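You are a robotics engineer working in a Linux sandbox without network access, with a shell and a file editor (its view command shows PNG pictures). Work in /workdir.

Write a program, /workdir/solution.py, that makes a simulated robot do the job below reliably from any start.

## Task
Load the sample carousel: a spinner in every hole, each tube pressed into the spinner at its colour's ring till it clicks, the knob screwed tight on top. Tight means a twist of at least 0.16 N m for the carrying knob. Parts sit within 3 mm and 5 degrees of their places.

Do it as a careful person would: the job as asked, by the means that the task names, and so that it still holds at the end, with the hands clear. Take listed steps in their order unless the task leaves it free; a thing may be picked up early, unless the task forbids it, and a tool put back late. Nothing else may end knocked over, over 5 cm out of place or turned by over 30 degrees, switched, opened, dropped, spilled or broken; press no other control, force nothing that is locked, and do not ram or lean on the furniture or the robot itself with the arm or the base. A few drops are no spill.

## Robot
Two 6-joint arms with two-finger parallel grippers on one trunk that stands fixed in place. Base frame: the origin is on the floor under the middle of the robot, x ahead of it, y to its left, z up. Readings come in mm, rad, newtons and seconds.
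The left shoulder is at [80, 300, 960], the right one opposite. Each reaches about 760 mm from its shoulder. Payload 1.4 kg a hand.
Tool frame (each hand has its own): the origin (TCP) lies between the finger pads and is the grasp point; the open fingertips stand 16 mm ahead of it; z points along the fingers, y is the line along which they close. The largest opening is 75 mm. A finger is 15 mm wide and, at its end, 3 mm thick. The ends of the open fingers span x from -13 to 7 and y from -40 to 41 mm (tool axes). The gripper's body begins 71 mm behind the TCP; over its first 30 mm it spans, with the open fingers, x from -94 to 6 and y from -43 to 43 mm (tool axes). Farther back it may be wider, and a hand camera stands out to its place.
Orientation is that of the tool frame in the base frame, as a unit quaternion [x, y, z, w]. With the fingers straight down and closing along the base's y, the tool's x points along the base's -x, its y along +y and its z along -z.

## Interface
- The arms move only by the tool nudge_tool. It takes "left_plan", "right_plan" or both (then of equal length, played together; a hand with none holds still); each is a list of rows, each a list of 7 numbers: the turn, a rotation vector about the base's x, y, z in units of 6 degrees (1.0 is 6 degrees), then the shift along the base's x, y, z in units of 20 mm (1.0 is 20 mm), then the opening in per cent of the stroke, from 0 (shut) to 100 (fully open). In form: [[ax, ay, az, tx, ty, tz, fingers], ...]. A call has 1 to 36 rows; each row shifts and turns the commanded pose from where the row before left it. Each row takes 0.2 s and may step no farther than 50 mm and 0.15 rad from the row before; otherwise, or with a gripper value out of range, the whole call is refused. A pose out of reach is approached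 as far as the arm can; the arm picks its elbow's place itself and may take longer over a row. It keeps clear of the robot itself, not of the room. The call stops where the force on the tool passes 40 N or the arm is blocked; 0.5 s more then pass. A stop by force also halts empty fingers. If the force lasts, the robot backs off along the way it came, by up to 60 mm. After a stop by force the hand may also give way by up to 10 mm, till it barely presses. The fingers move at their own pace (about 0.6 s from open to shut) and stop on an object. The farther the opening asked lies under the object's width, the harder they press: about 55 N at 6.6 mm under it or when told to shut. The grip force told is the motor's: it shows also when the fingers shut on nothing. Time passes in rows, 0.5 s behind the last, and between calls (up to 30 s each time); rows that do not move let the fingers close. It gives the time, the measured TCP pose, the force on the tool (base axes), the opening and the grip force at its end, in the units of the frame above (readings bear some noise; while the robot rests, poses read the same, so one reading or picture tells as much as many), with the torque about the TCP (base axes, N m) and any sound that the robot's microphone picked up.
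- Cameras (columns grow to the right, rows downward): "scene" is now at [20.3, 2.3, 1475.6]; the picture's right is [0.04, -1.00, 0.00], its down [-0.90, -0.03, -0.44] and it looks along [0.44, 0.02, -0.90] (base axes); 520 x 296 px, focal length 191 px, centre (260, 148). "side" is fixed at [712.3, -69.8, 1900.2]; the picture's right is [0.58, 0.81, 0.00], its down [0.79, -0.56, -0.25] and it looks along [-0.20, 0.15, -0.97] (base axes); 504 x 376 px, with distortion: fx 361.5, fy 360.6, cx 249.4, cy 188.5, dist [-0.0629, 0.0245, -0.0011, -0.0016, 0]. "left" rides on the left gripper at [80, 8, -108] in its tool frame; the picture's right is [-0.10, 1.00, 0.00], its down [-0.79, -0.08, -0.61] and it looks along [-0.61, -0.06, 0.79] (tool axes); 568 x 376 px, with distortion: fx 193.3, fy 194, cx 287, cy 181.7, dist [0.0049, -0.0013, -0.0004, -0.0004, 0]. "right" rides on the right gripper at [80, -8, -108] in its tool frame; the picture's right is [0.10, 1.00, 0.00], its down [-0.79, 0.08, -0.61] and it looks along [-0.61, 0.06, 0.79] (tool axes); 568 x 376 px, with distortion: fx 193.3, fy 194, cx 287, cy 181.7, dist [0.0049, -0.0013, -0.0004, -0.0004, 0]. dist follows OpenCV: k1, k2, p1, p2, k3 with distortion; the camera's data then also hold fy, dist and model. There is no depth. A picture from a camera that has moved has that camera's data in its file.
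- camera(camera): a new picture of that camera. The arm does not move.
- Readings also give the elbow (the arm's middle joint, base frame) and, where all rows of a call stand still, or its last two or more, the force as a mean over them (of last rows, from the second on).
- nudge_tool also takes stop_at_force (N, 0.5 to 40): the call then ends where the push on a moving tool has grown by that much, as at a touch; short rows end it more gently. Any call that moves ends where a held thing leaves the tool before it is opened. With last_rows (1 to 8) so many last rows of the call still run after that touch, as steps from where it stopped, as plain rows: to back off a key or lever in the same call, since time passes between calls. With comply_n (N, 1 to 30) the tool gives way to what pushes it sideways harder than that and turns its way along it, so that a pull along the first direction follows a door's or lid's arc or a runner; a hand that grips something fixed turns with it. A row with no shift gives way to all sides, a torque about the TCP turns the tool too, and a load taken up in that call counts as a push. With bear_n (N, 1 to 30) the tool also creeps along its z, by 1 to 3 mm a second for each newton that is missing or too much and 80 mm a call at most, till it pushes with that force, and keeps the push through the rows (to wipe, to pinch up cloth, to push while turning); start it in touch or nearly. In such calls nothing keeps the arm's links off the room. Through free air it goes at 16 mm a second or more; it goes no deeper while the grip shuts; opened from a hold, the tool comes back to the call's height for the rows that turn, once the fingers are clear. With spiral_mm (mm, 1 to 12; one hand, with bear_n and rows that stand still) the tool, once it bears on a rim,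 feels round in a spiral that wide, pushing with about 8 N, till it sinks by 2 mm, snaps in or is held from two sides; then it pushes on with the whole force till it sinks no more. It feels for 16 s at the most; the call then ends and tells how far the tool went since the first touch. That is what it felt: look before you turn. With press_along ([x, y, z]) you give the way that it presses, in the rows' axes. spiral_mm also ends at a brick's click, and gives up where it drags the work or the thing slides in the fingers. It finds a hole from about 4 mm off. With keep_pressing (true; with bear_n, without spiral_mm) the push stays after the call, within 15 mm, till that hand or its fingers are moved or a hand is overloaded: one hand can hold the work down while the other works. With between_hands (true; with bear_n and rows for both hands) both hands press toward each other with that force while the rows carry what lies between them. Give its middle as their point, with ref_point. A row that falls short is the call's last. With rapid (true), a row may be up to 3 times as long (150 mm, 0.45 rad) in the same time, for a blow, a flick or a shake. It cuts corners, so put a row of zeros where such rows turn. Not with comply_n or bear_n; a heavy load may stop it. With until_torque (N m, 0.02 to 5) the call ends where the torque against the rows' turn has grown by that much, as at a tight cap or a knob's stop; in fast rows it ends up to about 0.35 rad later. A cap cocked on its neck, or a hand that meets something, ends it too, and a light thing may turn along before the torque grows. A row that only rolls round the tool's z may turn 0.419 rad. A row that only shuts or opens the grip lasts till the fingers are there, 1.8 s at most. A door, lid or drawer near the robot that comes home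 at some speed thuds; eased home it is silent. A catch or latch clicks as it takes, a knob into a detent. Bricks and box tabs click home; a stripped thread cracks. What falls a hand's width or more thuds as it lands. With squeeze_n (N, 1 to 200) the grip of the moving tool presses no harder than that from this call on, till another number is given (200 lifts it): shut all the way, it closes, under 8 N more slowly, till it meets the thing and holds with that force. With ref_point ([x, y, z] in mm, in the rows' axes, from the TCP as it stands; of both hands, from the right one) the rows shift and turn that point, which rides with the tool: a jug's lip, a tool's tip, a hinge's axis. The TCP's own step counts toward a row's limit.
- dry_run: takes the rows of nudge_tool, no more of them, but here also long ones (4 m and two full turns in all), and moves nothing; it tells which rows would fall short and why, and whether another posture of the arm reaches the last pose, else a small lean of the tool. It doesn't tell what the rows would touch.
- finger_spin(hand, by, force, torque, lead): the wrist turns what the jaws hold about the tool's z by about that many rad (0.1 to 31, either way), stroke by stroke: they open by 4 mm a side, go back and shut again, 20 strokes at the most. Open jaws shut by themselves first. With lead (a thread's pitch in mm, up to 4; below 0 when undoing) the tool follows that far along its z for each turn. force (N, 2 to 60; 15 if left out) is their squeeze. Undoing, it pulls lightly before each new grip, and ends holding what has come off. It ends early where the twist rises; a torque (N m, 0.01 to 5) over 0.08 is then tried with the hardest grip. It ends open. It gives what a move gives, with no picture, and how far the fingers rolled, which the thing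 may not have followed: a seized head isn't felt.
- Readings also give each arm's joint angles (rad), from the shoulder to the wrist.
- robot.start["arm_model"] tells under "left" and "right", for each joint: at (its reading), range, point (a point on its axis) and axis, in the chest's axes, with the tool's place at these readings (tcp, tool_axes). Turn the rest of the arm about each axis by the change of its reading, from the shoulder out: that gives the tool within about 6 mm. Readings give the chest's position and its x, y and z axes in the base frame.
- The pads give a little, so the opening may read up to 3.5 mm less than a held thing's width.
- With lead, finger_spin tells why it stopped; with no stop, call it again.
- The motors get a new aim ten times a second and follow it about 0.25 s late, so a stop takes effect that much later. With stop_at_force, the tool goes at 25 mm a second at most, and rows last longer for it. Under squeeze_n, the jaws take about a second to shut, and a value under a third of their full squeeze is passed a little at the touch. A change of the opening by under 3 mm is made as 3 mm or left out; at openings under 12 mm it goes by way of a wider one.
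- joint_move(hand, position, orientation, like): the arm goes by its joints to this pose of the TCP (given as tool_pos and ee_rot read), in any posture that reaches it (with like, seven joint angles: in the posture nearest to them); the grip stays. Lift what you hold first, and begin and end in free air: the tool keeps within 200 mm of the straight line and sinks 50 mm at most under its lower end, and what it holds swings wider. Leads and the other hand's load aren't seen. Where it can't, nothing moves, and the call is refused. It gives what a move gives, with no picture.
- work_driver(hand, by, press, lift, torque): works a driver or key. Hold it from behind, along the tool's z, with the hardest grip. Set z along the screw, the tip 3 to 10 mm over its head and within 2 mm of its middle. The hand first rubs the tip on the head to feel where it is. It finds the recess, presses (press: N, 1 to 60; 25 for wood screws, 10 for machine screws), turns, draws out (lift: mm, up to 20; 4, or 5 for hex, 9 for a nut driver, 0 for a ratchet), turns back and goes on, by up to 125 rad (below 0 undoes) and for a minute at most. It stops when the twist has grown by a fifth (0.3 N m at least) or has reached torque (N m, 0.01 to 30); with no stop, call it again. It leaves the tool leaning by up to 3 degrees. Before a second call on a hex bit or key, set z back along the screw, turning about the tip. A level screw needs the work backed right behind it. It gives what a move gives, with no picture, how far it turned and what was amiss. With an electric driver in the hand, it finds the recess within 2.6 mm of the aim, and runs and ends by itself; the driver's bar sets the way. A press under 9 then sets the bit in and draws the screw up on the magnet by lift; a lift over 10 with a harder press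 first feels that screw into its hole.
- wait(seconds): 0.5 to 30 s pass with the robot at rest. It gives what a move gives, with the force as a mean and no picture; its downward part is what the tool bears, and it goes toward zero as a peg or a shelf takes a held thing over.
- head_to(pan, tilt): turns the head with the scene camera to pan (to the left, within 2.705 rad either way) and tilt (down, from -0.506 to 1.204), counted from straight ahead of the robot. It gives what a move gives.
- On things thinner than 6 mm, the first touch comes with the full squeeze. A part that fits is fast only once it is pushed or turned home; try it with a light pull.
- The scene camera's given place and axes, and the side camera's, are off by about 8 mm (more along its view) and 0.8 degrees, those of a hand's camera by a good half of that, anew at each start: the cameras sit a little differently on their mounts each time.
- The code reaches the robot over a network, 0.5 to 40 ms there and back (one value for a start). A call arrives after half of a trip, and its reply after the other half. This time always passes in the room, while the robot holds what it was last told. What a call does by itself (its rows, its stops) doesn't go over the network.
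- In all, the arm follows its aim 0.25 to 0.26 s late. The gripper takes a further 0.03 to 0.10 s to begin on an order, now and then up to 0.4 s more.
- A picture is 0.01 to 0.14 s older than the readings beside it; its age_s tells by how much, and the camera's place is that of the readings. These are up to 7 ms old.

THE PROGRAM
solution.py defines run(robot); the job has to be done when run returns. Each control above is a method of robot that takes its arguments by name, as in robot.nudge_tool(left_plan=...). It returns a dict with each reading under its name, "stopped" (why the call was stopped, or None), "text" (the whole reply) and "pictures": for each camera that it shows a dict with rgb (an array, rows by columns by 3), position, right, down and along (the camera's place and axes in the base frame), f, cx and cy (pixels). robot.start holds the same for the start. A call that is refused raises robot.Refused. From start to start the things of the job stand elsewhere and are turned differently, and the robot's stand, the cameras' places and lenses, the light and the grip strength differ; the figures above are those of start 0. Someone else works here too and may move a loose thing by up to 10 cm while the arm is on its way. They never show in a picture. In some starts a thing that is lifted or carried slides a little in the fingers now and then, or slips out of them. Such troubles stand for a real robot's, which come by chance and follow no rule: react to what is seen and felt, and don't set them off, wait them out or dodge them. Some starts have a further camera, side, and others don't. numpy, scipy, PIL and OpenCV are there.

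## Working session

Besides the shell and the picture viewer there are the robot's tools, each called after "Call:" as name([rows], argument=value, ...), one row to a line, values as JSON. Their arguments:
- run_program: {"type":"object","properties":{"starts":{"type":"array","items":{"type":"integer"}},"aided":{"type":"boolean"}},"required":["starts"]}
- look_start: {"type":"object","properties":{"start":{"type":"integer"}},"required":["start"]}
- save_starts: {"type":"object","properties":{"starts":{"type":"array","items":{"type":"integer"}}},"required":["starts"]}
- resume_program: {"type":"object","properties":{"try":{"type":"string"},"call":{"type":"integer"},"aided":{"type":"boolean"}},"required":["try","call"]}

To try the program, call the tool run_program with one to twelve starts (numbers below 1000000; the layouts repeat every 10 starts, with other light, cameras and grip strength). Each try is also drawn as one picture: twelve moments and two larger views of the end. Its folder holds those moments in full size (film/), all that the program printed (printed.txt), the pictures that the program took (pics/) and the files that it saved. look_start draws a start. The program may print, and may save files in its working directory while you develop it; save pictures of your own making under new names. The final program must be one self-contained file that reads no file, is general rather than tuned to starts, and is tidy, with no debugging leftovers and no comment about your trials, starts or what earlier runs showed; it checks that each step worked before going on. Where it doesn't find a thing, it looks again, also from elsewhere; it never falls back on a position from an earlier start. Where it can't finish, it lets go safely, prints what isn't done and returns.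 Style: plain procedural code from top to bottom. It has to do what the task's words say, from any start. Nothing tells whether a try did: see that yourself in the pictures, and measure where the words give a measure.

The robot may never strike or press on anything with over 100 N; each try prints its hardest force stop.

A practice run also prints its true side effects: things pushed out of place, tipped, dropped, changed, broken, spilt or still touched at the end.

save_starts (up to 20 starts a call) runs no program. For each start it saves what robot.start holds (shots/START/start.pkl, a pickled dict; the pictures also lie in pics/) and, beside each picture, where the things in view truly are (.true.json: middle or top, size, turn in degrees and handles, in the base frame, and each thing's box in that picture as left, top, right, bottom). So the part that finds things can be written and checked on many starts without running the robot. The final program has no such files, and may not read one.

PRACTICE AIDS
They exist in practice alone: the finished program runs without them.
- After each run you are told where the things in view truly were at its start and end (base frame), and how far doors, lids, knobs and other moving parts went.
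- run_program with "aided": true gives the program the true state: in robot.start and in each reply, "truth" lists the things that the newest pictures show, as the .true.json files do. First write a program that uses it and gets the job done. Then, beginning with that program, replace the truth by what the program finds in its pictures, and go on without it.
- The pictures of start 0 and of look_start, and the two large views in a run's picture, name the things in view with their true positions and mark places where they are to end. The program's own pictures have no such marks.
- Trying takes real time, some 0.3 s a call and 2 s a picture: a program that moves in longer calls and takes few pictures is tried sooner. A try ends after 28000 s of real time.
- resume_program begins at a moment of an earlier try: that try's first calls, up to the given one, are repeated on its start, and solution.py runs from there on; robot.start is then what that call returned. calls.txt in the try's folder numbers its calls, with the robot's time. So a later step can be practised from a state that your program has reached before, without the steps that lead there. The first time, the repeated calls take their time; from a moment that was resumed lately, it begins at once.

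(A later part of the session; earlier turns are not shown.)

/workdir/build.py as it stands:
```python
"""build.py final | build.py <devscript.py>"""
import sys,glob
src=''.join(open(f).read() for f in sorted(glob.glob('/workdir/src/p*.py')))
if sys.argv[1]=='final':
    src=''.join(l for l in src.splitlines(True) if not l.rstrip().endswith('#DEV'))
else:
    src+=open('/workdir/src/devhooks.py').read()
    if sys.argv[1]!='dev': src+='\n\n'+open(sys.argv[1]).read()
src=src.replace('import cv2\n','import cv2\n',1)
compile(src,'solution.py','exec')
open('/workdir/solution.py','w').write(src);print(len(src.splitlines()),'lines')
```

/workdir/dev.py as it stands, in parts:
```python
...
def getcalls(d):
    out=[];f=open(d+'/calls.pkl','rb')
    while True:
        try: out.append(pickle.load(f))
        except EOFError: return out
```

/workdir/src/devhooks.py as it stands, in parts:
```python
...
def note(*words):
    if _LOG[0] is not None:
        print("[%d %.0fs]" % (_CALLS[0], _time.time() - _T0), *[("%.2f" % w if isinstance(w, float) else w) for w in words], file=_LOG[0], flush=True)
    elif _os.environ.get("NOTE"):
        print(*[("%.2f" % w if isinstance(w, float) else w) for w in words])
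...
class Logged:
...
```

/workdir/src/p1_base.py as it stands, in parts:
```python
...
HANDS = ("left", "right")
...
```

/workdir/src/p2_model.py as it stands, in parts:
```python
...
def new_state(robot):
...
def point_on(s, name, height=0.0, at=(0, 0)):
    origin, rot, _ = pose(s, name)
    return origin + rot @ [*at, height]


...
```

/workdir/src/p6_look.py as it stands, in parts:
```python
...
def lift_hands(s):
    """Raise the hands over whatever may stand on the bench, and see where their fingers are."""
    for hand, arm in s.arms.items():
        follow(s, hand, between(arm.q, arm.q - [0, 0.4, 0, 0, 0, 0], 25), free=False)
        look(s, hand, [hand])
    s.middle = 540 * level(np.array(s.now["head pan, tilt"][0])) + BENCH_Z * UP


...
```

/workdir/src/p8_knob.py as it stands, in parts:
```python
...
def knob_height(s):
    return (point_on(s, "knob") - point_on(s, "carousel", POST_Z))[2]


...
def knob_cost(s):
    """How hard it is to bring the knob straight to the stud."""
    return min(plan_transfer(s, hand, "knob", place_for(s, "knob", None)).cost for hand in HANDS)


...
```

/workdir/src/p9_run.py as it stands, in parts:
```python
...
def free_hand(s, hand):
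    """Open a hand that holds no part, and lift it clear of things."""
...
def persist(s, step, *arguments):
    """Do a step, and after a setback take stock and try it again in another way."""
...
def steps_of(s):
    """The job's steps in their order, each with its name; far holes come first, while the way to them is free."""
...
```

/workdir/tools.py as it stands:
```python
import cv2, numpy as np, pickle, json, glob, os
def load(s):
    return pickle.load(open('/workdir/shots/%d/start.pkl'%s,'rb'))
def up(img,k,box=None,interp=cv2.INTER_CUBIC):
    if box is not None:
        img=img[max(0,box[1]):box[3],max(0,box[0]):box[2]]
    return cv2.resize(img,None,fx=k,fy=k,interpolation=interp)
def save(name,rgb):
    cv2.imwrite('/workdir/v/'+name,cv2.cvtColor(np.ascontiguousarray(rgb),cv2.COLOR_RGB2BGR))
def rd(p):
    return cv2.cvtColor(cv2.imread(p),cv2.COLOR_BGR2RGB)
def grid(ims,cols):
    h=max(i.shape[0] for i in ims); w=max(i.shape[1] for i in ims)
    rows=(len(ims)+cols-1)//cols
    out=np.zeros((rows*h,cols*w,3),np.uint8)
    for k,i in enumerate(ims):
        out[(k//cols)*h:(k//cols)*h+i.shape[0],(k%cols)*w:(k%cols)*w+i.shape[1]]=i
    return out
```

```bash
cd /workdir; cat > x42.py <<'E'
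def run(robot):
    s = new_state(Logged(robot))
    try:
        lift_hands(s)
        persist(s, survey)
        c = point_on(s, "carousel")
        if c[1] > 300:
            persist(s, slide_carousel, np.array([386.0, 362.0, c[2]]) - c)
            note("KNOB COST", knob_cost(s), point_on(s, "knob"))
            persist(s, start_knob)
            note("DONE", knob_height(s))
        else:
            persist(s, slide_carousel, np.array([678.0 - c[0], 10.0, 0.0]))
            steps = steps_of(s)
            for step in [steps[0], steps[8], steps[9]]:
                persist(s, *step[1:])
                note("DONE", step[0])
        for hand in HANDS:
            free_hand(s, hand); persist(s, fold, hand)
    except Exception as e:
        note("SETBACK", _tb.format_exc())
    print("".join(l[:130].rstrip() + "\n" for l in open("log.txt") if any(w in l for w in ("KNOB", "DONE", "SLID", "SETBACK", "PLAN ", "PUT BACK", "Error"))))
E
python build.py x42.py
```

```text
2741 lines
```

Call:
run_program(starts=[139,129,132,134,140,146])

```text
start 139: the program ran to its end; ended at 327 s after 128 calls; force stops 0; side effects: none; picture: runs/042_start139/film.png
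truly, at the start (base frame, mm): sample carousel middle [364.0, 433.0, 839.0], turned -48.0 degrees; carousel spinner middle [216.0, 563.0, 783.0], turned 31.0 degrees; carousel spinner middle [190.0, 606.0, 783.0], turned 56.0 degrees; carousel spinner middle [164.0, 649.0, 783.0], turned 81.0 degrees; carousel spinner middle [138.0, 692.0, 783.0], turned 106.0 degrees; carousel spinner middle [262.0, 591.0, 783.0], turned 131.0 degrees; carousel spinner middle [236.0, 634.0, 783.0], turned 156.0 degrees; carousel spinner middle [211.0, 677.0, 783.0], turned -179.0 degrees; carousel spinner middle [185.0, 720.0, 783.0], turned -154.0 degrees; red-capped tube middle [496.0, 159.0, 836.0], turned 22.0 degrees; blue-capped tube middle [429.0, 184.0, 836.0], turned 22.0 degrees; yellow-capped tube middle [460.0, 251.0, 836.0], turned 22.0 degrees; green-capped tube middle [465.0, 92.0, 836.0], turned 22.0 degrees; white-capped tube middle [410.0, 231.0, 836.0], turned 22.0 degrees; purple-capped tube middle [477.0, 205.0, 836.0], turned 22.0 degrees; orange-capped tube middle [446.0, 138.0, 836.0], turned 22.0 degrees
truly, at the end (base frame, mm): sample carousel middle [352.0, 417.0, 839.0], turned -36.0 degrees; carousel spinner middle [216.0, 563.0, 783.0], turned 31.0 degrees; carousel spinner middle [190.0, 606.0, 783.0], turned 56.0 degrees; carousel spinner middle [164.0, 649.0, 783.0], turned 81.0 degrees; carousel spinner middle [138.0, 692.0, 783.0], turned 106.0 degrees; carousel spinner middle [262.0, 591.0, 783.0], turned 131.0 degrees; carousel spinner middle [236.0, 634.0, 783.0], turned 156.0 degrees; carousel spinner middle [211.0, 677.0, 783.0], turned -179.0 degrees; carousel spinner middle [185.0, 720.0, 783.0], turned -154.0 degrees; red-capped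 tube middle [496.0, 159.0, 836.0], turned 22.0 degrees; blue-capped tube middle [429.0, 184.0, 836.0], turned 22.0 degrees; yellow-capped tube middle [460.0, 251.0, 836.0], turned 22.0 degrees; green-capped tube middle [465.0, 92.0, 836.0], turned 22.0 degrees; white-capped tube middle [410.0, 231.0, 836.0], turned 22.0 degrees; purple-capped tube middle [477.0, 205.0, 836.0], turned 22.0 degrees; orange-capped tube middle [446.0, 138.0, 836.0], turned 22.0 degrees
[45 153s] SLIDE left [ 24.09 -70.79   0.  ] 51.00 [361.91 432.79 740.86]
[54 172s] SLID 53.90 [-8.5, 6.2, 5.7] [ 15.22 -38.85  -6.2 ]
[55 176s] SLID 53.70 [-7.0, 6.0, 6.8] [ 13.52 -39.62  -6.64]
[68 208s] SLID TO [351.42 417.88 741.39]
[68 209s] KNOB COST inf [259.64 287.74 741.38]
[68 250s] FREE KNOB right 50.00 [319.64 257.74] 1.21
[87 308s] PLAN knob to None left cost 0.56 tilt 45.00 depth 7.54
[124 396s] DONE 7.21

start 129: the program ran to its end; ended at 335 s after 130 calls; force stops 0; side effects: none; picture: runs/042_start129/film.png
truly, at the start (base frame, mm): sample carousel middle [364.0, 433.0, 839.0], turned -48.0 degrees; carousel spinner middle [216.0, 563.0, 783.0], turned 31.0 degrees; carousel spinner middle [190.0, 606.0, 783.0], turned 56.0 degrees; carousel spinner middle [164.0, 649.0, 783.0], turned 81.0 degrees; carousel spinner middle [138.0, 692.0, 783.0], turned 106.0 degrees; carousel spinner middle [262.0, 591.0, 783.0], turned 131.0 degrees; carousel spinner middle [236.0, 634.0, 783.0], turned 156.0 degrees; carousel spinner middle [211.0, 677.0, 783.0], turned -179.0 degrees; carousel spinner middle [185.0, 720.0, 783.0], turned -154.0 degrees; red-capped tube middle [496.0, 159.0, 836.0], turned 22.0 degrees; blue-capped tube middle [429.0, 184.0, 836.0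], turned 22.0 degrees; yellow-capped tube middle [460.0, 251.0, 836.0], turned 22.0 degrees; green-capped tube middle [465.0, 92.0, 836.0], turned 22.0 degrees; white-capped tube middle [410.0, 231.0, 836.0], turned 22.0 degrees; purple-capped tube middle [477.0, 205.0, 836.0], turned 22.0 degrees; orange-capped tube middle [446.0, 138.0, 836.0], turned 22.0 degrees
truly, at the end (base frame, mm): sample carousel middle [352.0, 411.0, 839.0], turned -35.0 degrees; carousel spinner middle [216.0, 563.0, 783.0], turned 31.0 degrees; carousel spinner middle [190.0, 606.0, 783.0], turned 56.0 degrees; carousel spinner middle [164.0, 649.0, 783.0], turned 81.0 degrees; carousel spinner middle [138.0, 692.0, 783.0], turned 106.0 degrees; carousel spinner middle [262.0, 591.0, 783.0], turned 131.0 degrees; carousel spinner middle [236.0, 634.0, 783.0], turned 156.0 degrees; carousel spinner middle [211.0, 677.0, 783.0], turned -179.0 degrees; carousel spinner middle [185.0, 720.0, 783.0], turned -154.0 degrees; red-capped tube middle [496.0, 159.0, 836.0], turned 22.0 degrees; blue-capped tube middle [429.0, 184.0, 836.0], turned 22.0 degrees; yellow-capped tube middle [460.0, 251.0, 836.0], turned 22.0 degrees; green-capped tube middle [465.0, 92.0, 836.0], turned 22.0 degrees; white-capped tube middle [410.0, 231.0, 836.0], turned 22.0 degrees; purple-capped tube middle [477.0, 205.0, 836.0], turned 22.0 degrees; orange-capped tube middle [446.0, 138.0, 836.0], turned 22.0 degrees
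[43 148s] SLIDE left [ 22.44 -70.25   0.  ] 51.00 [363.56 432.25 740.6 ]
[52 168s] SLID 53.80 [-7.7, 7.2, 4.9] [ 15.23 -37.51  -5.57]
[53 171s] SLID 53.80 [-7.9, 6.1, 6.8] [ 11.31 -39.12  -7.75]
[66 206s] SLID TO [352.3  410.31 740.4 ]
[66 206s] KNOB COST inf [259.37 286.62 740.42]
[66 251s] FREE KNOB right 50.00 [379.37 136.62] 1.18
[88 313s] PLAN knob to None left cost 0.53 tilt 48.00 depth 7.77
[126 404s] DONE 7.24

start 132: the program ran to its end; ended at 368 s after 160 calls; force stops 0; side effects: none; picture: runs/042_start132/film.png
truly, at the start (base frame, mm): sample carousel middle [611.0, 26.0, 839.0], turned -87.0 degrees; carousel spinner middle [449.0, 211.0, 783.0], turned 22.0 degrees; carousel spinner middle [431.0, 257.0, 783.0], turned 47.0 degrees; carousel spinner middle [412.0, 304.0, 783.0], turned 72.0 degrees; carousel spinner middle [393.0, 350.0, 783.0], turned 97.0 degrees; carousel spinner middle [499.0, 231.0, 783.0], turned 122.0 degrees; carousel spinner middle [481.0, 278.0, 783.0], turned 147.0 degrees; carousel spinner middle [462.0, 324.0, 783.0], turned 172.0 degrees; carousel spinner middle [443.0, 370.0, 783.0], turned -163.0 degrees; red-capped tube middle [527.0, -250.0, 836.0], turned 7.0 degrees; blue-capped tube middle [470.0, -207.0, 836.0], turned 7.0 degrees; yellow-capped tube middle [517.0, -151.0, 836.0], turned 7.0 degrees; green-capped tube middle [480.0, -306.0, 836.0], turned 7.0 degrees; white-capped tube middle [463.0, -158.0, 836.0], turned 7.0 degrees; purple-capped tube middle [521.0, -200.0, 836.0], turned 7.0 degrees; orange-capped tube middle [474.0, -257.0, 836.0], turned 7.0 degrees
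truly, at the end (base frame, mm): sample carousel middle [619.0, 24.0, 839.0], turned -86.0 degrees; carousel spinner middle [449.0, 211.0, 783.0], turned 22.0 degrees; carousel spinner middle [688.0, 1.0, 861.0], turned 6.0 degrees; carousel spinner middle [412.0, 304.0, 783.0], turned 72.0 degrees; carousel spinner middle [393.0, 350.0, 783.0], turned 97.0 degrees; carousel spinner middle [499.0, 231.0, 783.0], turned 122.0 degrees; carousel spinner middle [481.0, 278.0, 783.0], turned 147.0 degrees; carousel spinner middle [462.0, 324.0, 783.0], turned 172.0 degrees; carousel spinner middle [443.0, 370.0, 783.0], turned -163.0 degrees; red-capped tube middle [527.0, -250.0, 836.0], turned 7.0 degrees; blue-capped tube middle [470.0, -207.0, 836.0], turned 7.0 degrees; yellow-capped tube middle [517.0, -151.0, 836.0], turned 7.0 degrees; green-capped tube middle [480.0, -306.0, 836.0], turned 7.0 degrees; white-capped tube middle [688.0, 1.0, 847.0], turned 24.0 degrees; purple-capped tube middle [521.0, -200.0, 836.0], turned 7.0 degrees; orange-capped tube middle [474.0, -257.0, 836.0], turned 7.0 degrees
[34 103s] SLIDE left [63.9 10.   0. ] 60.00 [614.1   31.03 738.68]
[44 129s] SLID 52.80 [-10.4, 1.4, 4.0] [17.33 19.06 -8.02]
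[45 131s] SLID 52.80 [-7.7, 0.0, 6.1] [16.79 17.89 -8.02]
[49 140s] SLID TO [620.19  30.55 740.07]
[49 145s] PLAN spinner 6 to 4 left cost 3.20 tilt 63.00 depth 12.28
[80 221s] DONE set a spinner at the white ring
[80 222s] PLAN white tube to 4 left cost 2.05 tilt 81.00 depth 74.22
[142 399s] DONE set the white tube in
[157 427s] DONE press the white tube home

start 134: the program ran to its end; ended at 338 s after 147 calls; force stops 0; side effects: none; picture: runs/042_start134/film.png
truly, at the start (base frame, mm): sample carousel middle [616.0, 48.0, 839.0], turned -93.0 degrees; carousel spinner middle [511.0, 241.0, 783.0], turned 21.0 degrees; carousel spinner middle [493.0, 288.0, 783.0], turned 46.0 degrees; carousel spinner middle [475.0, 334.0, 783.0], turned 71.0 degrees; carousel spinner middle [457.0, 381.0, 783.0], turned 96.0 degrees; carousel spinner middle [561.0, 260.0, 783.0], turned 121.0 degrees; carousel spinner middle [543.0, 307.0, 783.0], turned 146.0 degrees; carousel spinner middle [526.0, 354.0, 783.0], turned 171.0 degrees; carousel spinner middle [508.0, 400.0, 783.0], turned -164.0 degrees; red-capped tube middle [521.0, -285.0, 836.0], turned 3.0 degrees; blue-capped tube middle [466.0, -238.0, 836.0], turned 3.0 degrees; yellow-capped tube middle [517.0, -185.0, 836.0], turned 3.0 degrees; green-capped tube middle [469.0, -338.0, 836.0], turned 3.0 degrees; white-capped tube middle [463.0, -188.0, 836.0], turned 3.0 degrees; purple-capped tube middle [517.0, -235.0, 836.0], turned 3.0 degrees; orange-capped tube middle [466.0, -288.0, 836.0], turned 3.0 degrees
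truly, at the end (base frame, mm): sample carousel middle [617.0, 56.0, 839.0], turned -98.0 degrees; carousel spinner middle [511.0, 241.0, 783.0], turned 21.0 degrees; carousel spinner middle [493.0, 288.0, 783.0], turned 46.0 degrees; carousel spinner middle [475.0, 334.0, 783.0], turned 71.0 degrees; carousel spinner middle [688.0, 74.0, 861.0], turned 45.0 degrees; carousel spinner middle [561.0, 260.0, 783.0], turned 121.0 degrees; carousel spinner middle [543.0, 307.0, 783.0], turned 146.0 degrees; carousel spinner middle [526.0, 354.0, 783.0], turned 171.0 degrees; carousel spinner middle [508.0, 400.0, 783.0], turned -164.0 degrees; red-capped tube middle [521.0, -285.0, 836.0], turned 3.0 degrees; blue-capped tube middle [466.0, -238.0, 836.0], turned 3.0 degrees; yellow-capped tube middle [517.0, -185.0, 836.0], turned 3.0 degrees; green-capped tube middle [688.0, 74.0, 847.0], turned -3.0 degrees; white-capped tube middle [463.0, -188.0, 836.0], turned 3.0 degrees; purple-capped tube middle [517.0, -235.0, 836.0], turned 3.0 degrees; orange-capped tube middle [466.0, -288.0, 836.0], turned 3.0 degrees
[34 104s] SLIDE left [67. 10.  0.] 60.00 [611.    44.35 736.68]
[44 129s] SLID 53.00 [-9.3, 1.7, 3.1] [ 10.6   16.64 -12.69]
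[45 131s] SLID 53.00 [-10.7, 1.7, 2.7] [  7.5   17.89 -12.9 ]
[49 140s] SLID TO [609.84  50.98 739.15]
[49 145s] PLAN spinner 8 to 3 left cost 1.23 tilt 63.00 depth 12.28
[80 223s] DONE set a spinner at the green ring
[80 224s] PLAN green tube to 3 right cost 3.82 tilt 87.00 depth 57.77
[132 361s] DONE set the green tube in
[145 388s] DONE press the green tube home

start 140: the program ran to its end; ended at 338 s after 149 calls; force stops 0; side effects: none; picture: runs/042_start140/film.png
truly, at the start (base frame, mm): sample carousel middle [583.0, 21.0, 839.0], turned -91.0 degrees; carousel spinner middle [498.0, 190.0, 783.0], turned 16.0 degrees; carousel spinner middle [484.0, 238.0, 783.0], turned 41.0 degrees; carousel spinner middle [470.0, 286.0, 783.0], turned 66.0 degrees; carousel spinner middle [457.0, 334.0, 783.0], turned 91.0 degrees; carousel spinner middle [549.0, 204.0, 783.0], turned 116.0 degrees; carousel spinner middle [536.0, 252.0, 783.0], turned 141.0 degrees; carousel spinner middle [522.0, 300.0, 783.0], turned 166.0 degrees; carousel spinner middle [509.0, 349.0, 783.0], turned -169.0 degrees; red-capped tube middle [479.0, -233.0, 836.0], turned 17.0 degrees; blue-capped tube middle [414.0, -200.0, 836.0], turned 17.0 degrees; yellow-capped tube middle [451.0, -137.0, 836.0], turned 17.0 degrees; green-capped tube middle [441.0, -296.0, 836.0], turned 17.0 degrees; white-capped tube middle [400.0, -153.0, 836.0], turned 17.0 degrees; purple-capped tube middle [464.0, -185.0, 836.0], turned 17.0 degrees; orange-capped tube middle [427.0, -248.0, 836.0], turned 17.0 degrees
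truly, at the end (base frame, mm): sample carousel middle [579.0, 34.0, 839.0], turned -94.0 degrees; carousel spinner middle [498.0, 190.0, 783.0], turned 16.0 degrees; carousel spinner middle [484.0, 238.0, 783.0], turned 41.0 degrees; carousel spinner middle [470.0, 286.0, 783.0], turned 66.0 degrees; carousel spinner middle [648.0, 56.0, 861.0], turned 16.0 degrees; carousel spinner middle [549.0, 204.0, 783.0], turned 116.0 degrees; carousel spinner middle [536.0, 252.0, 783.0], turned 141.0 degrees; carousel spinner middle [522.0, 300.0, 783.0], turned 166.0 degrees; carousel spinner middle [509.0, 349.0, 783.0], turned -169.0 degrees; red-capped tube middle [479.0, -233.0, 836.0], turned 17.0 degrees; blue-capped tube middle [414.0, -200.0, 836.0], turned 17.0 degrees; yellow-capped tube middle [451.0, -137.0, 836.0], turned 17.0 degrees; green-capped tube middle [648.0, 56.0, 847.0], turned 9.0 degrees; white-capped tube middle [400.0, -152.0, 836.0], turned 17.0 degrees; purple-capped tube middle [464.0, -185.0, 836.0], turned 17.0 degrees; orange-capped tube middle [427.0, -248.0, 836.0], turned 17.0 degrees
[35 114s] SLIDE left [100.7  10.    0. ] 60.00 [577.3   22.68 739.71]
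[44 134s] SLID 52.90 [-7.7, 1.2, 2.5] [  9.08  18.42 -17.03]
[45 137s] SLID 52.90 [-4.9, -0.5, 2.7] [  6.7   19.31 -17.87]
[49 149s] SLID TO [574.51  37.43 740.65]
[49 149s] PLAN spinner 8 to 3 left cost 0.83 tilt 63.00 depth 39.22
[82 238s] DONE set a spinner at the green ring
[82 239s] PLAN green tube to 3 right cost 2.35 tilt 78.00 depth 74.22
[133 390s] DONE set the green tube in
[147 419s] DONE press the green tube home

start 146: the program ran to its end; ended at 271 s after 122 calls; force stops 0; side effects: none; picture: runs/042_start146/film.png
truly, at the start (base frame, mm): sample carousel middle [628.0, 22.0, 839.0], turned -87.0 degrees; carousel spinner middle [481.0, 241.0, 783.0], turned 19.0 degrees; carousel spinner middle [464.0, 288.0, 783.0], turned 44.0 degrees; carousel spinner middle [448.0, 335.0, 783.0], turned 69.0 degrees; carousel spinner middle [431.0, 382.0, 783.0], turned 94.0 degrees; carousel spinner middle [532.0, 258.0, 783.0], turned 119.0 degrees; carousel spinner middle [515.0, 306.0, 783.0], turned 144.0 degrees; carousel spinner middle [499.0, 353.0, 783.0], turned 169.0 degrees; carousel spinner middle [482.0, 400.0, 783.0], turned -166.0 degrees; red-capped tube middle [546.0, -256.0, 836.0], turned -6.0 degrees; blue-capped tube middle [499.0, -202.0, 836.0], turned -6.0 degrees; yellow-capped tube middle [557.0, -158.0, 836.0], turned -6.0 degrees; green-capped tube middle [487.0, -301.0, 836.0], turned -6.0 degrees; white-capped tube middle [504.0, -152.0, 836.0], turned -6.0 degrees; purple-capped tube middle [550.0, -207.0, 836.0], turned -6.0 degrees; orange-capped tube middle [492.0, -251.0, 836.0], turned -6.0 degrees
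truly, at the end (base frame, mm): sample carousel middle [628.0, 17.0, 839.0], turned -83.0 degrees; carousel spinner middle [698.0, -2.0, 861.0], turned 1.0 degrees; carousel spinner middle [464.0, 288.0, 783.0], turned 44.0 degrees; carousel spinner middle [448.0, 335.0, 783.0], turned 69.0 degrees; carousel spinner middle [431.0, 382.0, 783.0], turned 94.0 degrees; carousel spinner middle [532.0, 258.0, 783.0], turned 119.0 degrees; carousel spinner middle [515.0, 305.0, 783.0], turned 144.0 degrees; carousel spinner middle [499.0, 353.0, 783.0], turned 169.0 degrees; carousel spinner middle [482.0, 400.0, 783.0], turned -166.0 degrees; red-capped tube middle [546.0, -256.0, 836.0], turned -6.0 degrees; blue-capped tube middle [499.0, -202.0, 836.0], turned -6.0 degrees; yellow-capped tube middle [557.0, -158.0, 836.0], turned -6.0 degrees; green-capped tube middle [487.0, -301.0, 836.0], turned -6.0 degrees; white-capped tube middle [698.0, -2.0, 847.0], turned 19.0 degrees; purple-capped tube middle [550.0, -207.0, 836.0], turned -6.0 degrees; orange-capped tube middle [492.0, -251.0, 836.0], turned -6.0 degrees
[33 114s] SLIDE left [49.04 10.    0.  ] 63.00 [628.96  13.38 739.23]
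[42 134s] SLID 53.00 [-8.8, 0.3, 3.3] [17.83 23.33 -6.36]
[43 137s] SLID 53.00 [-8.8, -0.1, 2.7] [16.   23.75 -7.1 ]
[47 147s] SLID TO [627.72   4.11 737.98]
[47 151s] PLAN spinner 5 to 4 right cost 1.54 tilt 69.00 depth 12.28
[80 232s] DONE set a spinner at the white ring
[80 233s] PLAN white tube to 4 right cost 2.18 tilt 81.00 depth 74.22
[110 308s] DONE set the white tube in
[120 332s] DONE press the white tube home
```

```bash
cd /workdir; grep -n "^def push_aim" -A9 solution.py | cut -c1-140; grep -n "^def press" -A34 solution.py | grep -v DEV | tail -24 | cut -c1-140; python - <<'E'
from PIL import Image, ImageDraw
import glob,os
from dev import getcalls
for n in (140,139):
    for c in getcalls(f'runs/042_start{n}')[(40 if n==140 else 50):(48 if n==140 else 58)]:
        o=c[3];print(n,c[0],c[1],o['clock'],o.get('left_tool_pos'),o.get('left_ft_force'),o.get('left_wrist_torque'),o.get('left_opening'),[l for l in o['text'].split('\n') if 'heard' in l or 'sound' in l])
im=Image.new('RGB',(4*480,300))
for i,(n,t) in enumerate(((140,118),(132,118),(134,118),(139,142))):
    fs=sorted(glob.glob(f'/workdir/runs/042_start{n}/film/*.png'));print([os.path.basename(f) for f in fs])
E
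```

```text
2095:def push_aim(s, hand, q, force):
2096-    """The joint command that makes the soft arm, held at the posture q, push straight down."""
2097-    arm = s.arms[hand]
2098-    tcp, _, axes, points = forward(arm, q)
2099-    torque = np.cross(axes, points - tcp)[:, 2] / 1000
2100-    friction = np.clip(torque / 0.05, -1, 1) * np.diff(lag_at(arm, q), axis=0)[0] / 2
2101-    return q + lag_at(arm, q).mean(0) + friction * min(force / 3, 1) + force * torque / STIFFNESS
2102-
2103-
2104-def press(s, name):
2114-    reach_round(s, hand, name, plan.height, plan.rot, 2)
2115-    set_fingers(s, hand, 0, 30)
2116-    if not 3 < arm.opening < 15:
2117-        raise Setback(f"the {name} is not between the fingers")
2118-    q = arm.q
2119-    for force in PRESS_FORCES:
2120-        top = push_aim(s, hand, q, force)
2121-        try:
2122-            send(s, hand, [*np.linspace(arm.aim, top, 5)[1:], top, top, *np.linspace(top, push_aim(s, hand, q, 0), 5)])
2123-        except Setback:
2124-            break
2126-        if s.clicked:
2127-            break
2128-    set_fingers(s, hand, 26)
2129-    rise(s, hand, TUBE_LEN + 25 - plan.height)
2130-    if not s.clicked:
2131-        raise Setback(f"the {name} did not click")
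2132-
2133-
2134-# ---------------------------------------------------------------- screwing the knob on
2135-
2136-# The twists, in N m, that have to be read for the knob to count as resisting, and as firm at once;
2137-# they allow for the joints' friction.
2138-TIGHT_TWIST, FIRM_TWIST = 0.3, 0.4Traceback (most recent call last):
  File "<stdin>", line 6, in <module>
KeyError: 'clock'
```

```bash
cd /workdir; python - <<'E'
from PIL import Image, ImageDraw
import glob,os
from dev import getcalls
for n in (140,139):
    for c in getcalls(f'runs/042_start{n}')[(40 if n==140 else 50):(48 if n==140 else 58)]:
        o=c[3]
        if 'clock' in o: print(n,c[0],c[1],o['clock'],o.get('left_tool_pos'),o.get('left_ft_force'),o.get('left_wrist_torque'),o.get('left_opening'),[l for l in o['text'].split('\n') if 'heard' in l or 'sound' in l])
for n in (140,132,134,146,139,129):
    print(n,[os.path.basename(f)[3:-4] for f in sorted(glob.glob(f'/workdir/runs/042_start{n}/film/*.png'))],[c[3]['clock'] for c in getcalls(f'runs/042_start{n}') if 'clock' in c[3] and 50<c[3]['left_opening']<55][:3])
E
```

```text
140 42 nudge_tool 105.4 [581.5, 16.3, 924.7] [1.0, -0.6, 0.3] [0.03, 0.03, -0.03] 74.9 []
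140 43 nudge_tool 107.9 [581.5, 16.2, 924.9] [2.8, -0.5, 1.2] [0.04, 0.12, 0.03] 52.9 []
140 44 nudge_tool 112.0 [673.4, 8.3, 943.8] [-7.7, 1.2, 2.5] [-0.03, 0.08, 0.08] 52.9 []
140 45 nudge_tool 114.4 [675.8, 7.8, 943.7] [-4.9, -0.5, 2.7] [-0.02, 0.09, 0.04] 52.9 []
140 46 nudge_tool 116.3 [671.9, 13.9, 933.9] [-5.4, -0.1, 1.0] [-0.12, -0.17, -0.03] 74.9 []
140 47 nudge_tool 119.4 [678.2, 27.1, 979.0] [0.2, -0.1, -0.4] [-0.06, -0.01, 0.01] 74.9 []
139 52 nudge_tool 137.9 [362.9, 433.7, 917.9] [0.1, 0.4, 0.8] [-0.02, 0.04, 0.05] 75.0 []
139 53 nudge_tool 140.5 [363.3, 432.7, 917.7] [0.5, 1.0, -0.5] [-0.09, -0.04, 0.0] 53.7 []
139 54 nudge_tool 144.0 [371.5, 401.0, 926.1] [-8.5, 6.2, 5.7] [0.08, 0.01, 0.03] 53.9 []
139 55 nudge_tool 146.9 [373.7, 400.9, 926.3] [-7.0, 6.0, 6.8] [0.03, 0.02, 0.06] 53.7 []
139 56 nudge_tool 148.4 [370.8, 393.4, 919.9] [-5.5, 6.6, 3.8] [0.05, 0.11, -0.03] 75.0 []
139 57 nudge_tool 151.5 [378.0, 374.0, 969.2] [-1.6, 0.2, 0.1] [0.02, -0.01, 0.01] 74.8 []
140 ['0s', '17s', '43s', '61s', '82s', '105s', '139s', '165s', '196s', '233s', '291s', '338s'] [107.9, 112.0, 114.4]
132 ['0s', '17s', '43s', '64s', '87s', '111s', '152s', '184s', '221s', '263s', '329s', '368s'] [113.9, 117.2, 119.6]
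134 ['0s', '18s', '43s', '60s', '82s', '106s', '143s', '173s', '205s', '246s', '293s', '338s'] [114.6, 117.9, 120.1]
146 ['0s', '18s', '30s', '51s', '68s', '89s', '115s', '139s', '168s', '199s', '243s', '271s'] [104.7, 107.6, 110.1]
139 ['0s', '20s', '35s', '58s', '79s', '101s', '121s', '147s', '172s', '246s', '291s', '327s'] [140.5, 144.0, 146.9]
129 ['0s', '20s', '36s', '59s', '80s', '102s', '120s', '144s', '168s', '245s', '292s', '335s'] [135.9, 139.5, 142.2]
```

```bash
cd /workdir && ls && diff -rq src src_bak12; wc -l solution_final_v2.py src/*.py
```

```text
__pycache__
an1.py
an2.py
an3.py
an4.py
ba0.py
ba1.pkl
ba1.py
build.py
counter.txt
dev.py
drops.pkl
e1.py
e2.py
e3.py
e4.py
e5.py
e6.py
e7.py
e8.py
e9.py
ed.py
ed40.py
ed41.py
ed42.py
explore_lib.py
fitfinger.py
guard.pkl
jump.py
jump2.py
kin.py
kn.py
kn2.py
kn3.py
knobs.py
knobs2.py
lying.pkl
misses.npy
misses.py
mock.py
mock2.py
mock3.py
mont.py
moved.py
moved2.py
pics
runs
shots
sl.py
solution.py
solution_final_v1.py
solution_final_v2.py
src
src_bak1
src_bak10
src_bak11
src_bak12
src_bak2
src_bak3
src_bak4
src_bak5
src_bak6
src_bak7
src_bak8
src_bak9
start0
sub.py
sweep.py
sweep1.txt
t1.py
t10.py
t11.py
t12.py
t13.py
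t14.py
t15.py
t16.py
t17.py
t18.py
t19.py
t2.py
t20.py
t21.py
t22.py
t23.py
t24.py
t25.py
t26.py
t27.py
t28.py
t29.py
t3.py
t30.py
t31.py
t32.py
t33.py
t34.py
t35.py
t36.py
t37.py
t38.py
t39.py
t4.py
t40.py
t41.py
t42.py
t43.py
t44.py
t45.py
t46.py
t47.py
t48.py
t49.py
t5.py
t50.py
t51.py
t52.py
t53.py
t54.py
t55.py
t56.py
t57.py
t6.py
t7.py
t8.py
t9.py
tools.py
unused.py
v
vis0.py
x1.py
x10.py
x11.py
x12.py
x13.py
x2.py
x3.py
x4.py
x40.py
x41.py
x42.py
x5.py
x6.py
x7.py
x8.py
x9.py
Files src/p1_base.py and src_bak12/p1_base.py differ
Files src/p7_handle.py and src_bak12/p7_handle.py differ
Files src/p8_knob.py and src_bak12/p8_knob.py differ
Files src/p9_run.py and src_bak12/p9_run.py differ
  2488 solution_final_v2.py
    55 src/devhooks.py
   235 src/p1_base.py
   188 src/p2_model.py
   394 src/p3_vision.py
   288 src/p4_motion.py
    82 src/p5_search.py
   369 src/p6_look.py
   575 src/p7_handle.py
   215 src/p8_knob.py
   147 src/p8m_fallen.py
   169 src/p9_run.py
  5205 total
```

```bash
cd /workdir && cp solution_final_v2.py solution.py && diff -r src_bak12 src; cat x42.py; grep -n "def push_aim" -A22 src/p4_motion.py
```

```text
diff -r src_bak12/p1_base.py src/p1_base.py
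28c28
< HOLE_CIRCLE = 72.0
---
> HOLE_CIRCLE, POST_RADIUS = 72.0, 26.0
50c50
<                  cylinder(6, POST_Z, 26, BLACK, trust=0),
---
>                  cylinder(6, POST_Z, POST_RADIUS, BLACK, trust=0),
diff -r src_bak12/p7_handle.py src/p7_handle.py
430a431,507
> # ---------------------------------------------------------------- a carousel that stands too far off
> 
> def after_slide(s, slide):
>     """A copy of the state in which the carousel has been slid over the bench."""
>     moved = copy_of(s)
>     moved.x[s.index["carousel"][:2]] += slide[:2]
>     return moved
> 
> 
> def room_round(s, middles):
>     """How far the carousel, with its middle at each of these points, would stand from the other things."""
>     gaps = [length_of(middles - point_on(s, name)) - 18 for name, part in s.parts.items() if part.on == "bench"]
>     for name, size in BLOCKS.items():
>         origin, rot, _ = pose(s, name)
>         gaps.append(outside((np.abs((middles - origin) @ rot)[:, :2] - size[:2]).T))
>     return np.min(gaps, 0) - SOUGHT["carousel"][1]
> 
> 
> def best_slide(s):
>     """The slide that brings the carousel well within both arms' reach, and no nearer to other things than is fit."""
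>     middle, slides = point_on(s, "carousel"), np.column_stack(combinations(*[np.arange(-90, 91, 10)] * 2, [0]))
>     reach = np.max([length_of((middle + slides - arm.points[0])[:, :2]) for arm in s.arms.values()], 0)
>     room = np.minimum(room_round(s, middle + slides), room_round(s, middle + slides / 2))
>     clear = room >= min(room_round(s, middle[None])[0] - 1, 35)
>     return slides[np.where(clear, np.maximum(reach, 620) + 0.3 * length_of(slides), np.inf).argmin()]
> 
> 
> def post_grip(s, slide):
>     """The hand, and its axes, that can best hold the carousel's post at both ends of a slide."""
>     post, grips = point_on(s, "carousel", POST_Z), []
>     for hand in HANDS:
>         rots, balls = stances(s, hand, post), hand_balls(s, hand, OPEN, False)
>         costs = sum(strain(state, hand, point_on(state, "carousel", POST_Z + height), rots, balls,
>                            obstacles(state, hand)) for state in (s, after_slide(s, slide)) for height in (-10, 40))
>         costs += unsteadiness(s, hand, post, rots) + (np.arccos(-rots[:, 2, 2]) - 50 * DEG) ** 2
>         if np.isfinite(costs.min()) and not carried_by(s, hand):
>             grips.append((costs.min(), hand, rots[costs.argmin()]))
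>     if not grips:
>         raise Setback("no hand can draw the carousel nearer")
>     return min(grips)[1:]
> 
> 
> def slide_carousel(s, slide):
>     """Grip the carousel by its post, slide it over the bench, and see where it has got to."""
>     hand, rot = post_grip(s, slide)
>     note("SLIDE", hand, slide, np.arccos(-rot[2, 2]) / DEG, point_on(s, "carousel"))  #DEV
>     fold(s, other(hand))
>     set_fingers(s, hand, OPEN)
>     go_first(s, hand, joints_for(s, hand, point_on(s, "carousel", POST_Z + 40), rot))
>     for height in (20, -10, -10):
>         expect(s, hand, "carousel")
>         glide(s, hand, point_on(s, "carousel", POST_Z + height), rot, step=8)
>     s.doubted.add("carousel")
>     set_fingers(s, hand, 0, 25)
>     if abs(s.arms[hand].opening - 2 * POST_RADIUS) > 8:
>         raise Setback("the carousel's post is not between the fingers")
>     goal = true_tool(s, hand)[0] + slide + 2 * UP
>     for _ in range(2):
>         glide(s, hand, goal, rot, step=8, free=False)
>         note("SLID", s.arms[hand].opening, s.now[hand + "_ft_force"], goal - true_tool(s, hand)[0])  #DEV
>     s.x = after_slide(s, true_tool(s, hand)[0] - point_on(s, "carousel")).x
>     set_fingers(s, hand, OPEN)
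>     rise(s, hand, 50)
>     find_again(s, "carousel")
>     note("SLID TO", point_on(s, "carousel"))  #DEV
> 
> 
> def within_reach(s, planner, *arguments):
>     """Make a plan; if there is none, but would be with the carousel nearer, slide that there first."""
>     with suppress(Setback):
>         return planner(s, *arguments)
>     slide = best_slide(s)
>     planner(after_slide(s, slide), *arguments)
>     slide_carousel(s, slide)
>     return planner(s, *arguments)
> 
> 
473c550
<     plan = plan_press(s, name)
---
>     plan = within_reach(s, plan_press, name)
diff -r src_bak12/p8_knob.py src/p8_knob.py
139c139
<         plan = best_transfer(s, ["knob"], None)
---
>         plan = within_reach(s, best_transfer, ["knob"], None)
diff -r src_bak12/p9_run.py src/p9_run.py
117c117
<     plan = best_transfer(s, names, hole)
---
>     plan = within_reach(s, best_transfer, names, hole)
def run(robot):
    s = new_state(Logged(robot))
    try:
        lift_hands(s)
        persist(s, survey)
        c = point_on(s, "carousel")
        if c[1] > 300:
            persist(s, slide_carousel, np.array([386.0, 362.0, c[2]]) - c)
            note("KNOB COST", knob_cost(s), point_on(s, "knob"))
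            persist(s, start_knob)
            note("DONE", knob_height(s))
        else:
            persist(s, slide_carousel, np.array([678.0 - c[0], 10.0, 0.0]))
            steps = steps_of(s)
            for step in [steps[0], steps[8], steps[9]]:
                persist(s, *step[1:])
                note("DONE", step[0])
        for hand in HANDS:
            free_hand(s, hand); persist(s, fold, hand)
    except Exception as e:
        note("SETBACK", _tb.format_exc())
    print("".join(l[:130].rstrip() + "\n" for l in open("log.txt") if any(w in l for w in ("KNOB", "DONE", "SLID", "SETBACK", "PLAN ", "PUT BACK", "Error"))))
```

View /workdir/runs/042_start139/film/07_147s.png

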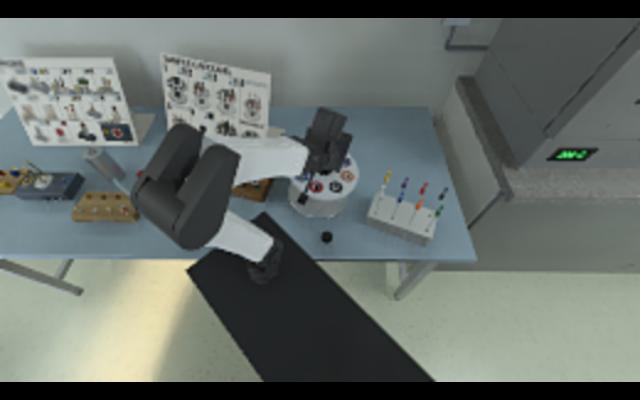

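```bash
cd /workdir && cp -r src src_bak13 && rm -rf src && cp -r src_bak12 src && python build.py final && python unused.py; awk 'length>120' solution.py | wc -l; grep -c "DEV\|note(" solution.py; python -c "import ast;ast.parse(open('solution.py').read())"; python -m pyflakes solution.py 2>&1 | head; cp solution.py solution_final_v3.py; diff solution_final_v2.py solution.py; grep -n "open(\|pickle\|truth" solution.py
```

```text
2542 lines
unused attrs []
0
0
python3.13: No module named pyflakes
158a159,163
> def tilted(azimuth, tilt):
>     """The tool's axes for a tilt that is below 0 with the camera on top."""
>     return tool_axes(azimuth, np.abs(tilt), np.pi * (tilt < 0))
> 
> 
2105a2111,2155
> def knob_cost(s):
>     """How hard it is to bring the knob straight to the stud."""
>     return min(plan_transfer(s, hand, "knob", place_for(s, "knob", None)).cost for hand in HANDS)
> 
> 
> def plan_standing(s, hand, tilt):
>     """The best way for a hand, at a tilt, to stand the knob on a spot from which it can be brought to the stud."""
>     grip, knob, azimuths = GRIPS["knob"], point_on(s, "knob"), np.arange(0, 360, 12) * DEG
>     x, y, azimuth = combinations(*[np.arange(-360, 361, 30)] * 2, azimuths)
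>     spots = np.column_stack([knob[0] + x, knob[1] + y, 0 * x]) + point_on(s, "bench", grip.height)
>     puts, balls, things = tilted(azimuth, tilt), hand_balls(s, hand, grip.opening, False), obstacles(s, hand, ["knob"])
>     costs = strain(s, hand, spots, puts, balls, things,
>                    on_bench(s, spots) & (length_of(spots - point_on(s, "carousel")) > 150))
>     costs += 0.5 * strain(s, hand, spots + HOVER * UP, puts, balls, things, np.isfinite(costs)) + np.hypot(x, y) / 400
>     plans = []
>     for k in costs.reshape(-1, len(azimuths)).argmin(1) + np.arange(0, len(costs), len(azimuths)):
>         if np.isfinite(costs[k]):
>             moved = copy_of(s)
>             put(moved, "knob", spots[k, :2], 0)
>             plans.append(SimpleNamespace(hand=hand, name="knob", place=bench_place(spots[k]), put=puts[k], depth=0,
>                                          tilt=tilt, cost=costs[k] + knob_cost(moved)))
>     return min(plans, key=lambda plan: plan.cost, default=SimpleNamespace(cost=np.inf))
> 
> 
> def free_knob(s):
>     """Take a knob that stands hemmed in, in any grip, and stand it on a better spot."""
>     azimuth, tilt = combinations(np.arange(0, 360, 6) * DEG, np.arange(-54, 55, 4) * DEG)
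>     takes, plans = tilted(azimuth, tilt), []
>     for hand in HANDS:
>         costs = take_costs(s, hand, "knob", takes) + 0.5 * (np.abs(tilt) - 30 * DEG) ** 2
>         for side in (tilt < 0, tilt > 0):
>             k = np.where(side, costs, np.inf).argmin()
>             if side[k] and np.isfinite(costs[k]):
>                 plan = plan_standing(s, hand, tilt[k])
>                 plan.take, plan.cost = takes[k], plan.cost + costs[k]
>                 plans.append(plan)
>     plan = min(plans, key=lambda plan: plan.cost, default=None)
>     if plan and plan.cost < knob_cost(s):
>         take(s, plan)
>         set_in(s, plan)
>         let_sink(s, plan)
>         loosen(s, "knob", [3, 3, 0, 0, 0])
>         check_seat(s, "knob")
> 
> 
2107a2158,2159
>     if s.parts["knob"].on == "bench" and not lies(s, "knob") and knob_cost(s) > 6:
>         free_knob(s)
2307c2359
<     rots = axes @ tool_axes(0.0, abs(tilt), np.pi * (tilt < 0))
---
>     rots = axes @ tilted(0.0, tilt)
2382c2434
<     """Take the part in a hand back to where it came from, or else lay it on the bench."""
---
>     """Take the part in a hand back to where it came from, or else set it down on the bench."""
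2385a2438,2439
>         if name == "knob" and not np.isfinite(plan.cost):
>             plan = plan_standing(s, hand, tilt_in_hand(s, name))
```

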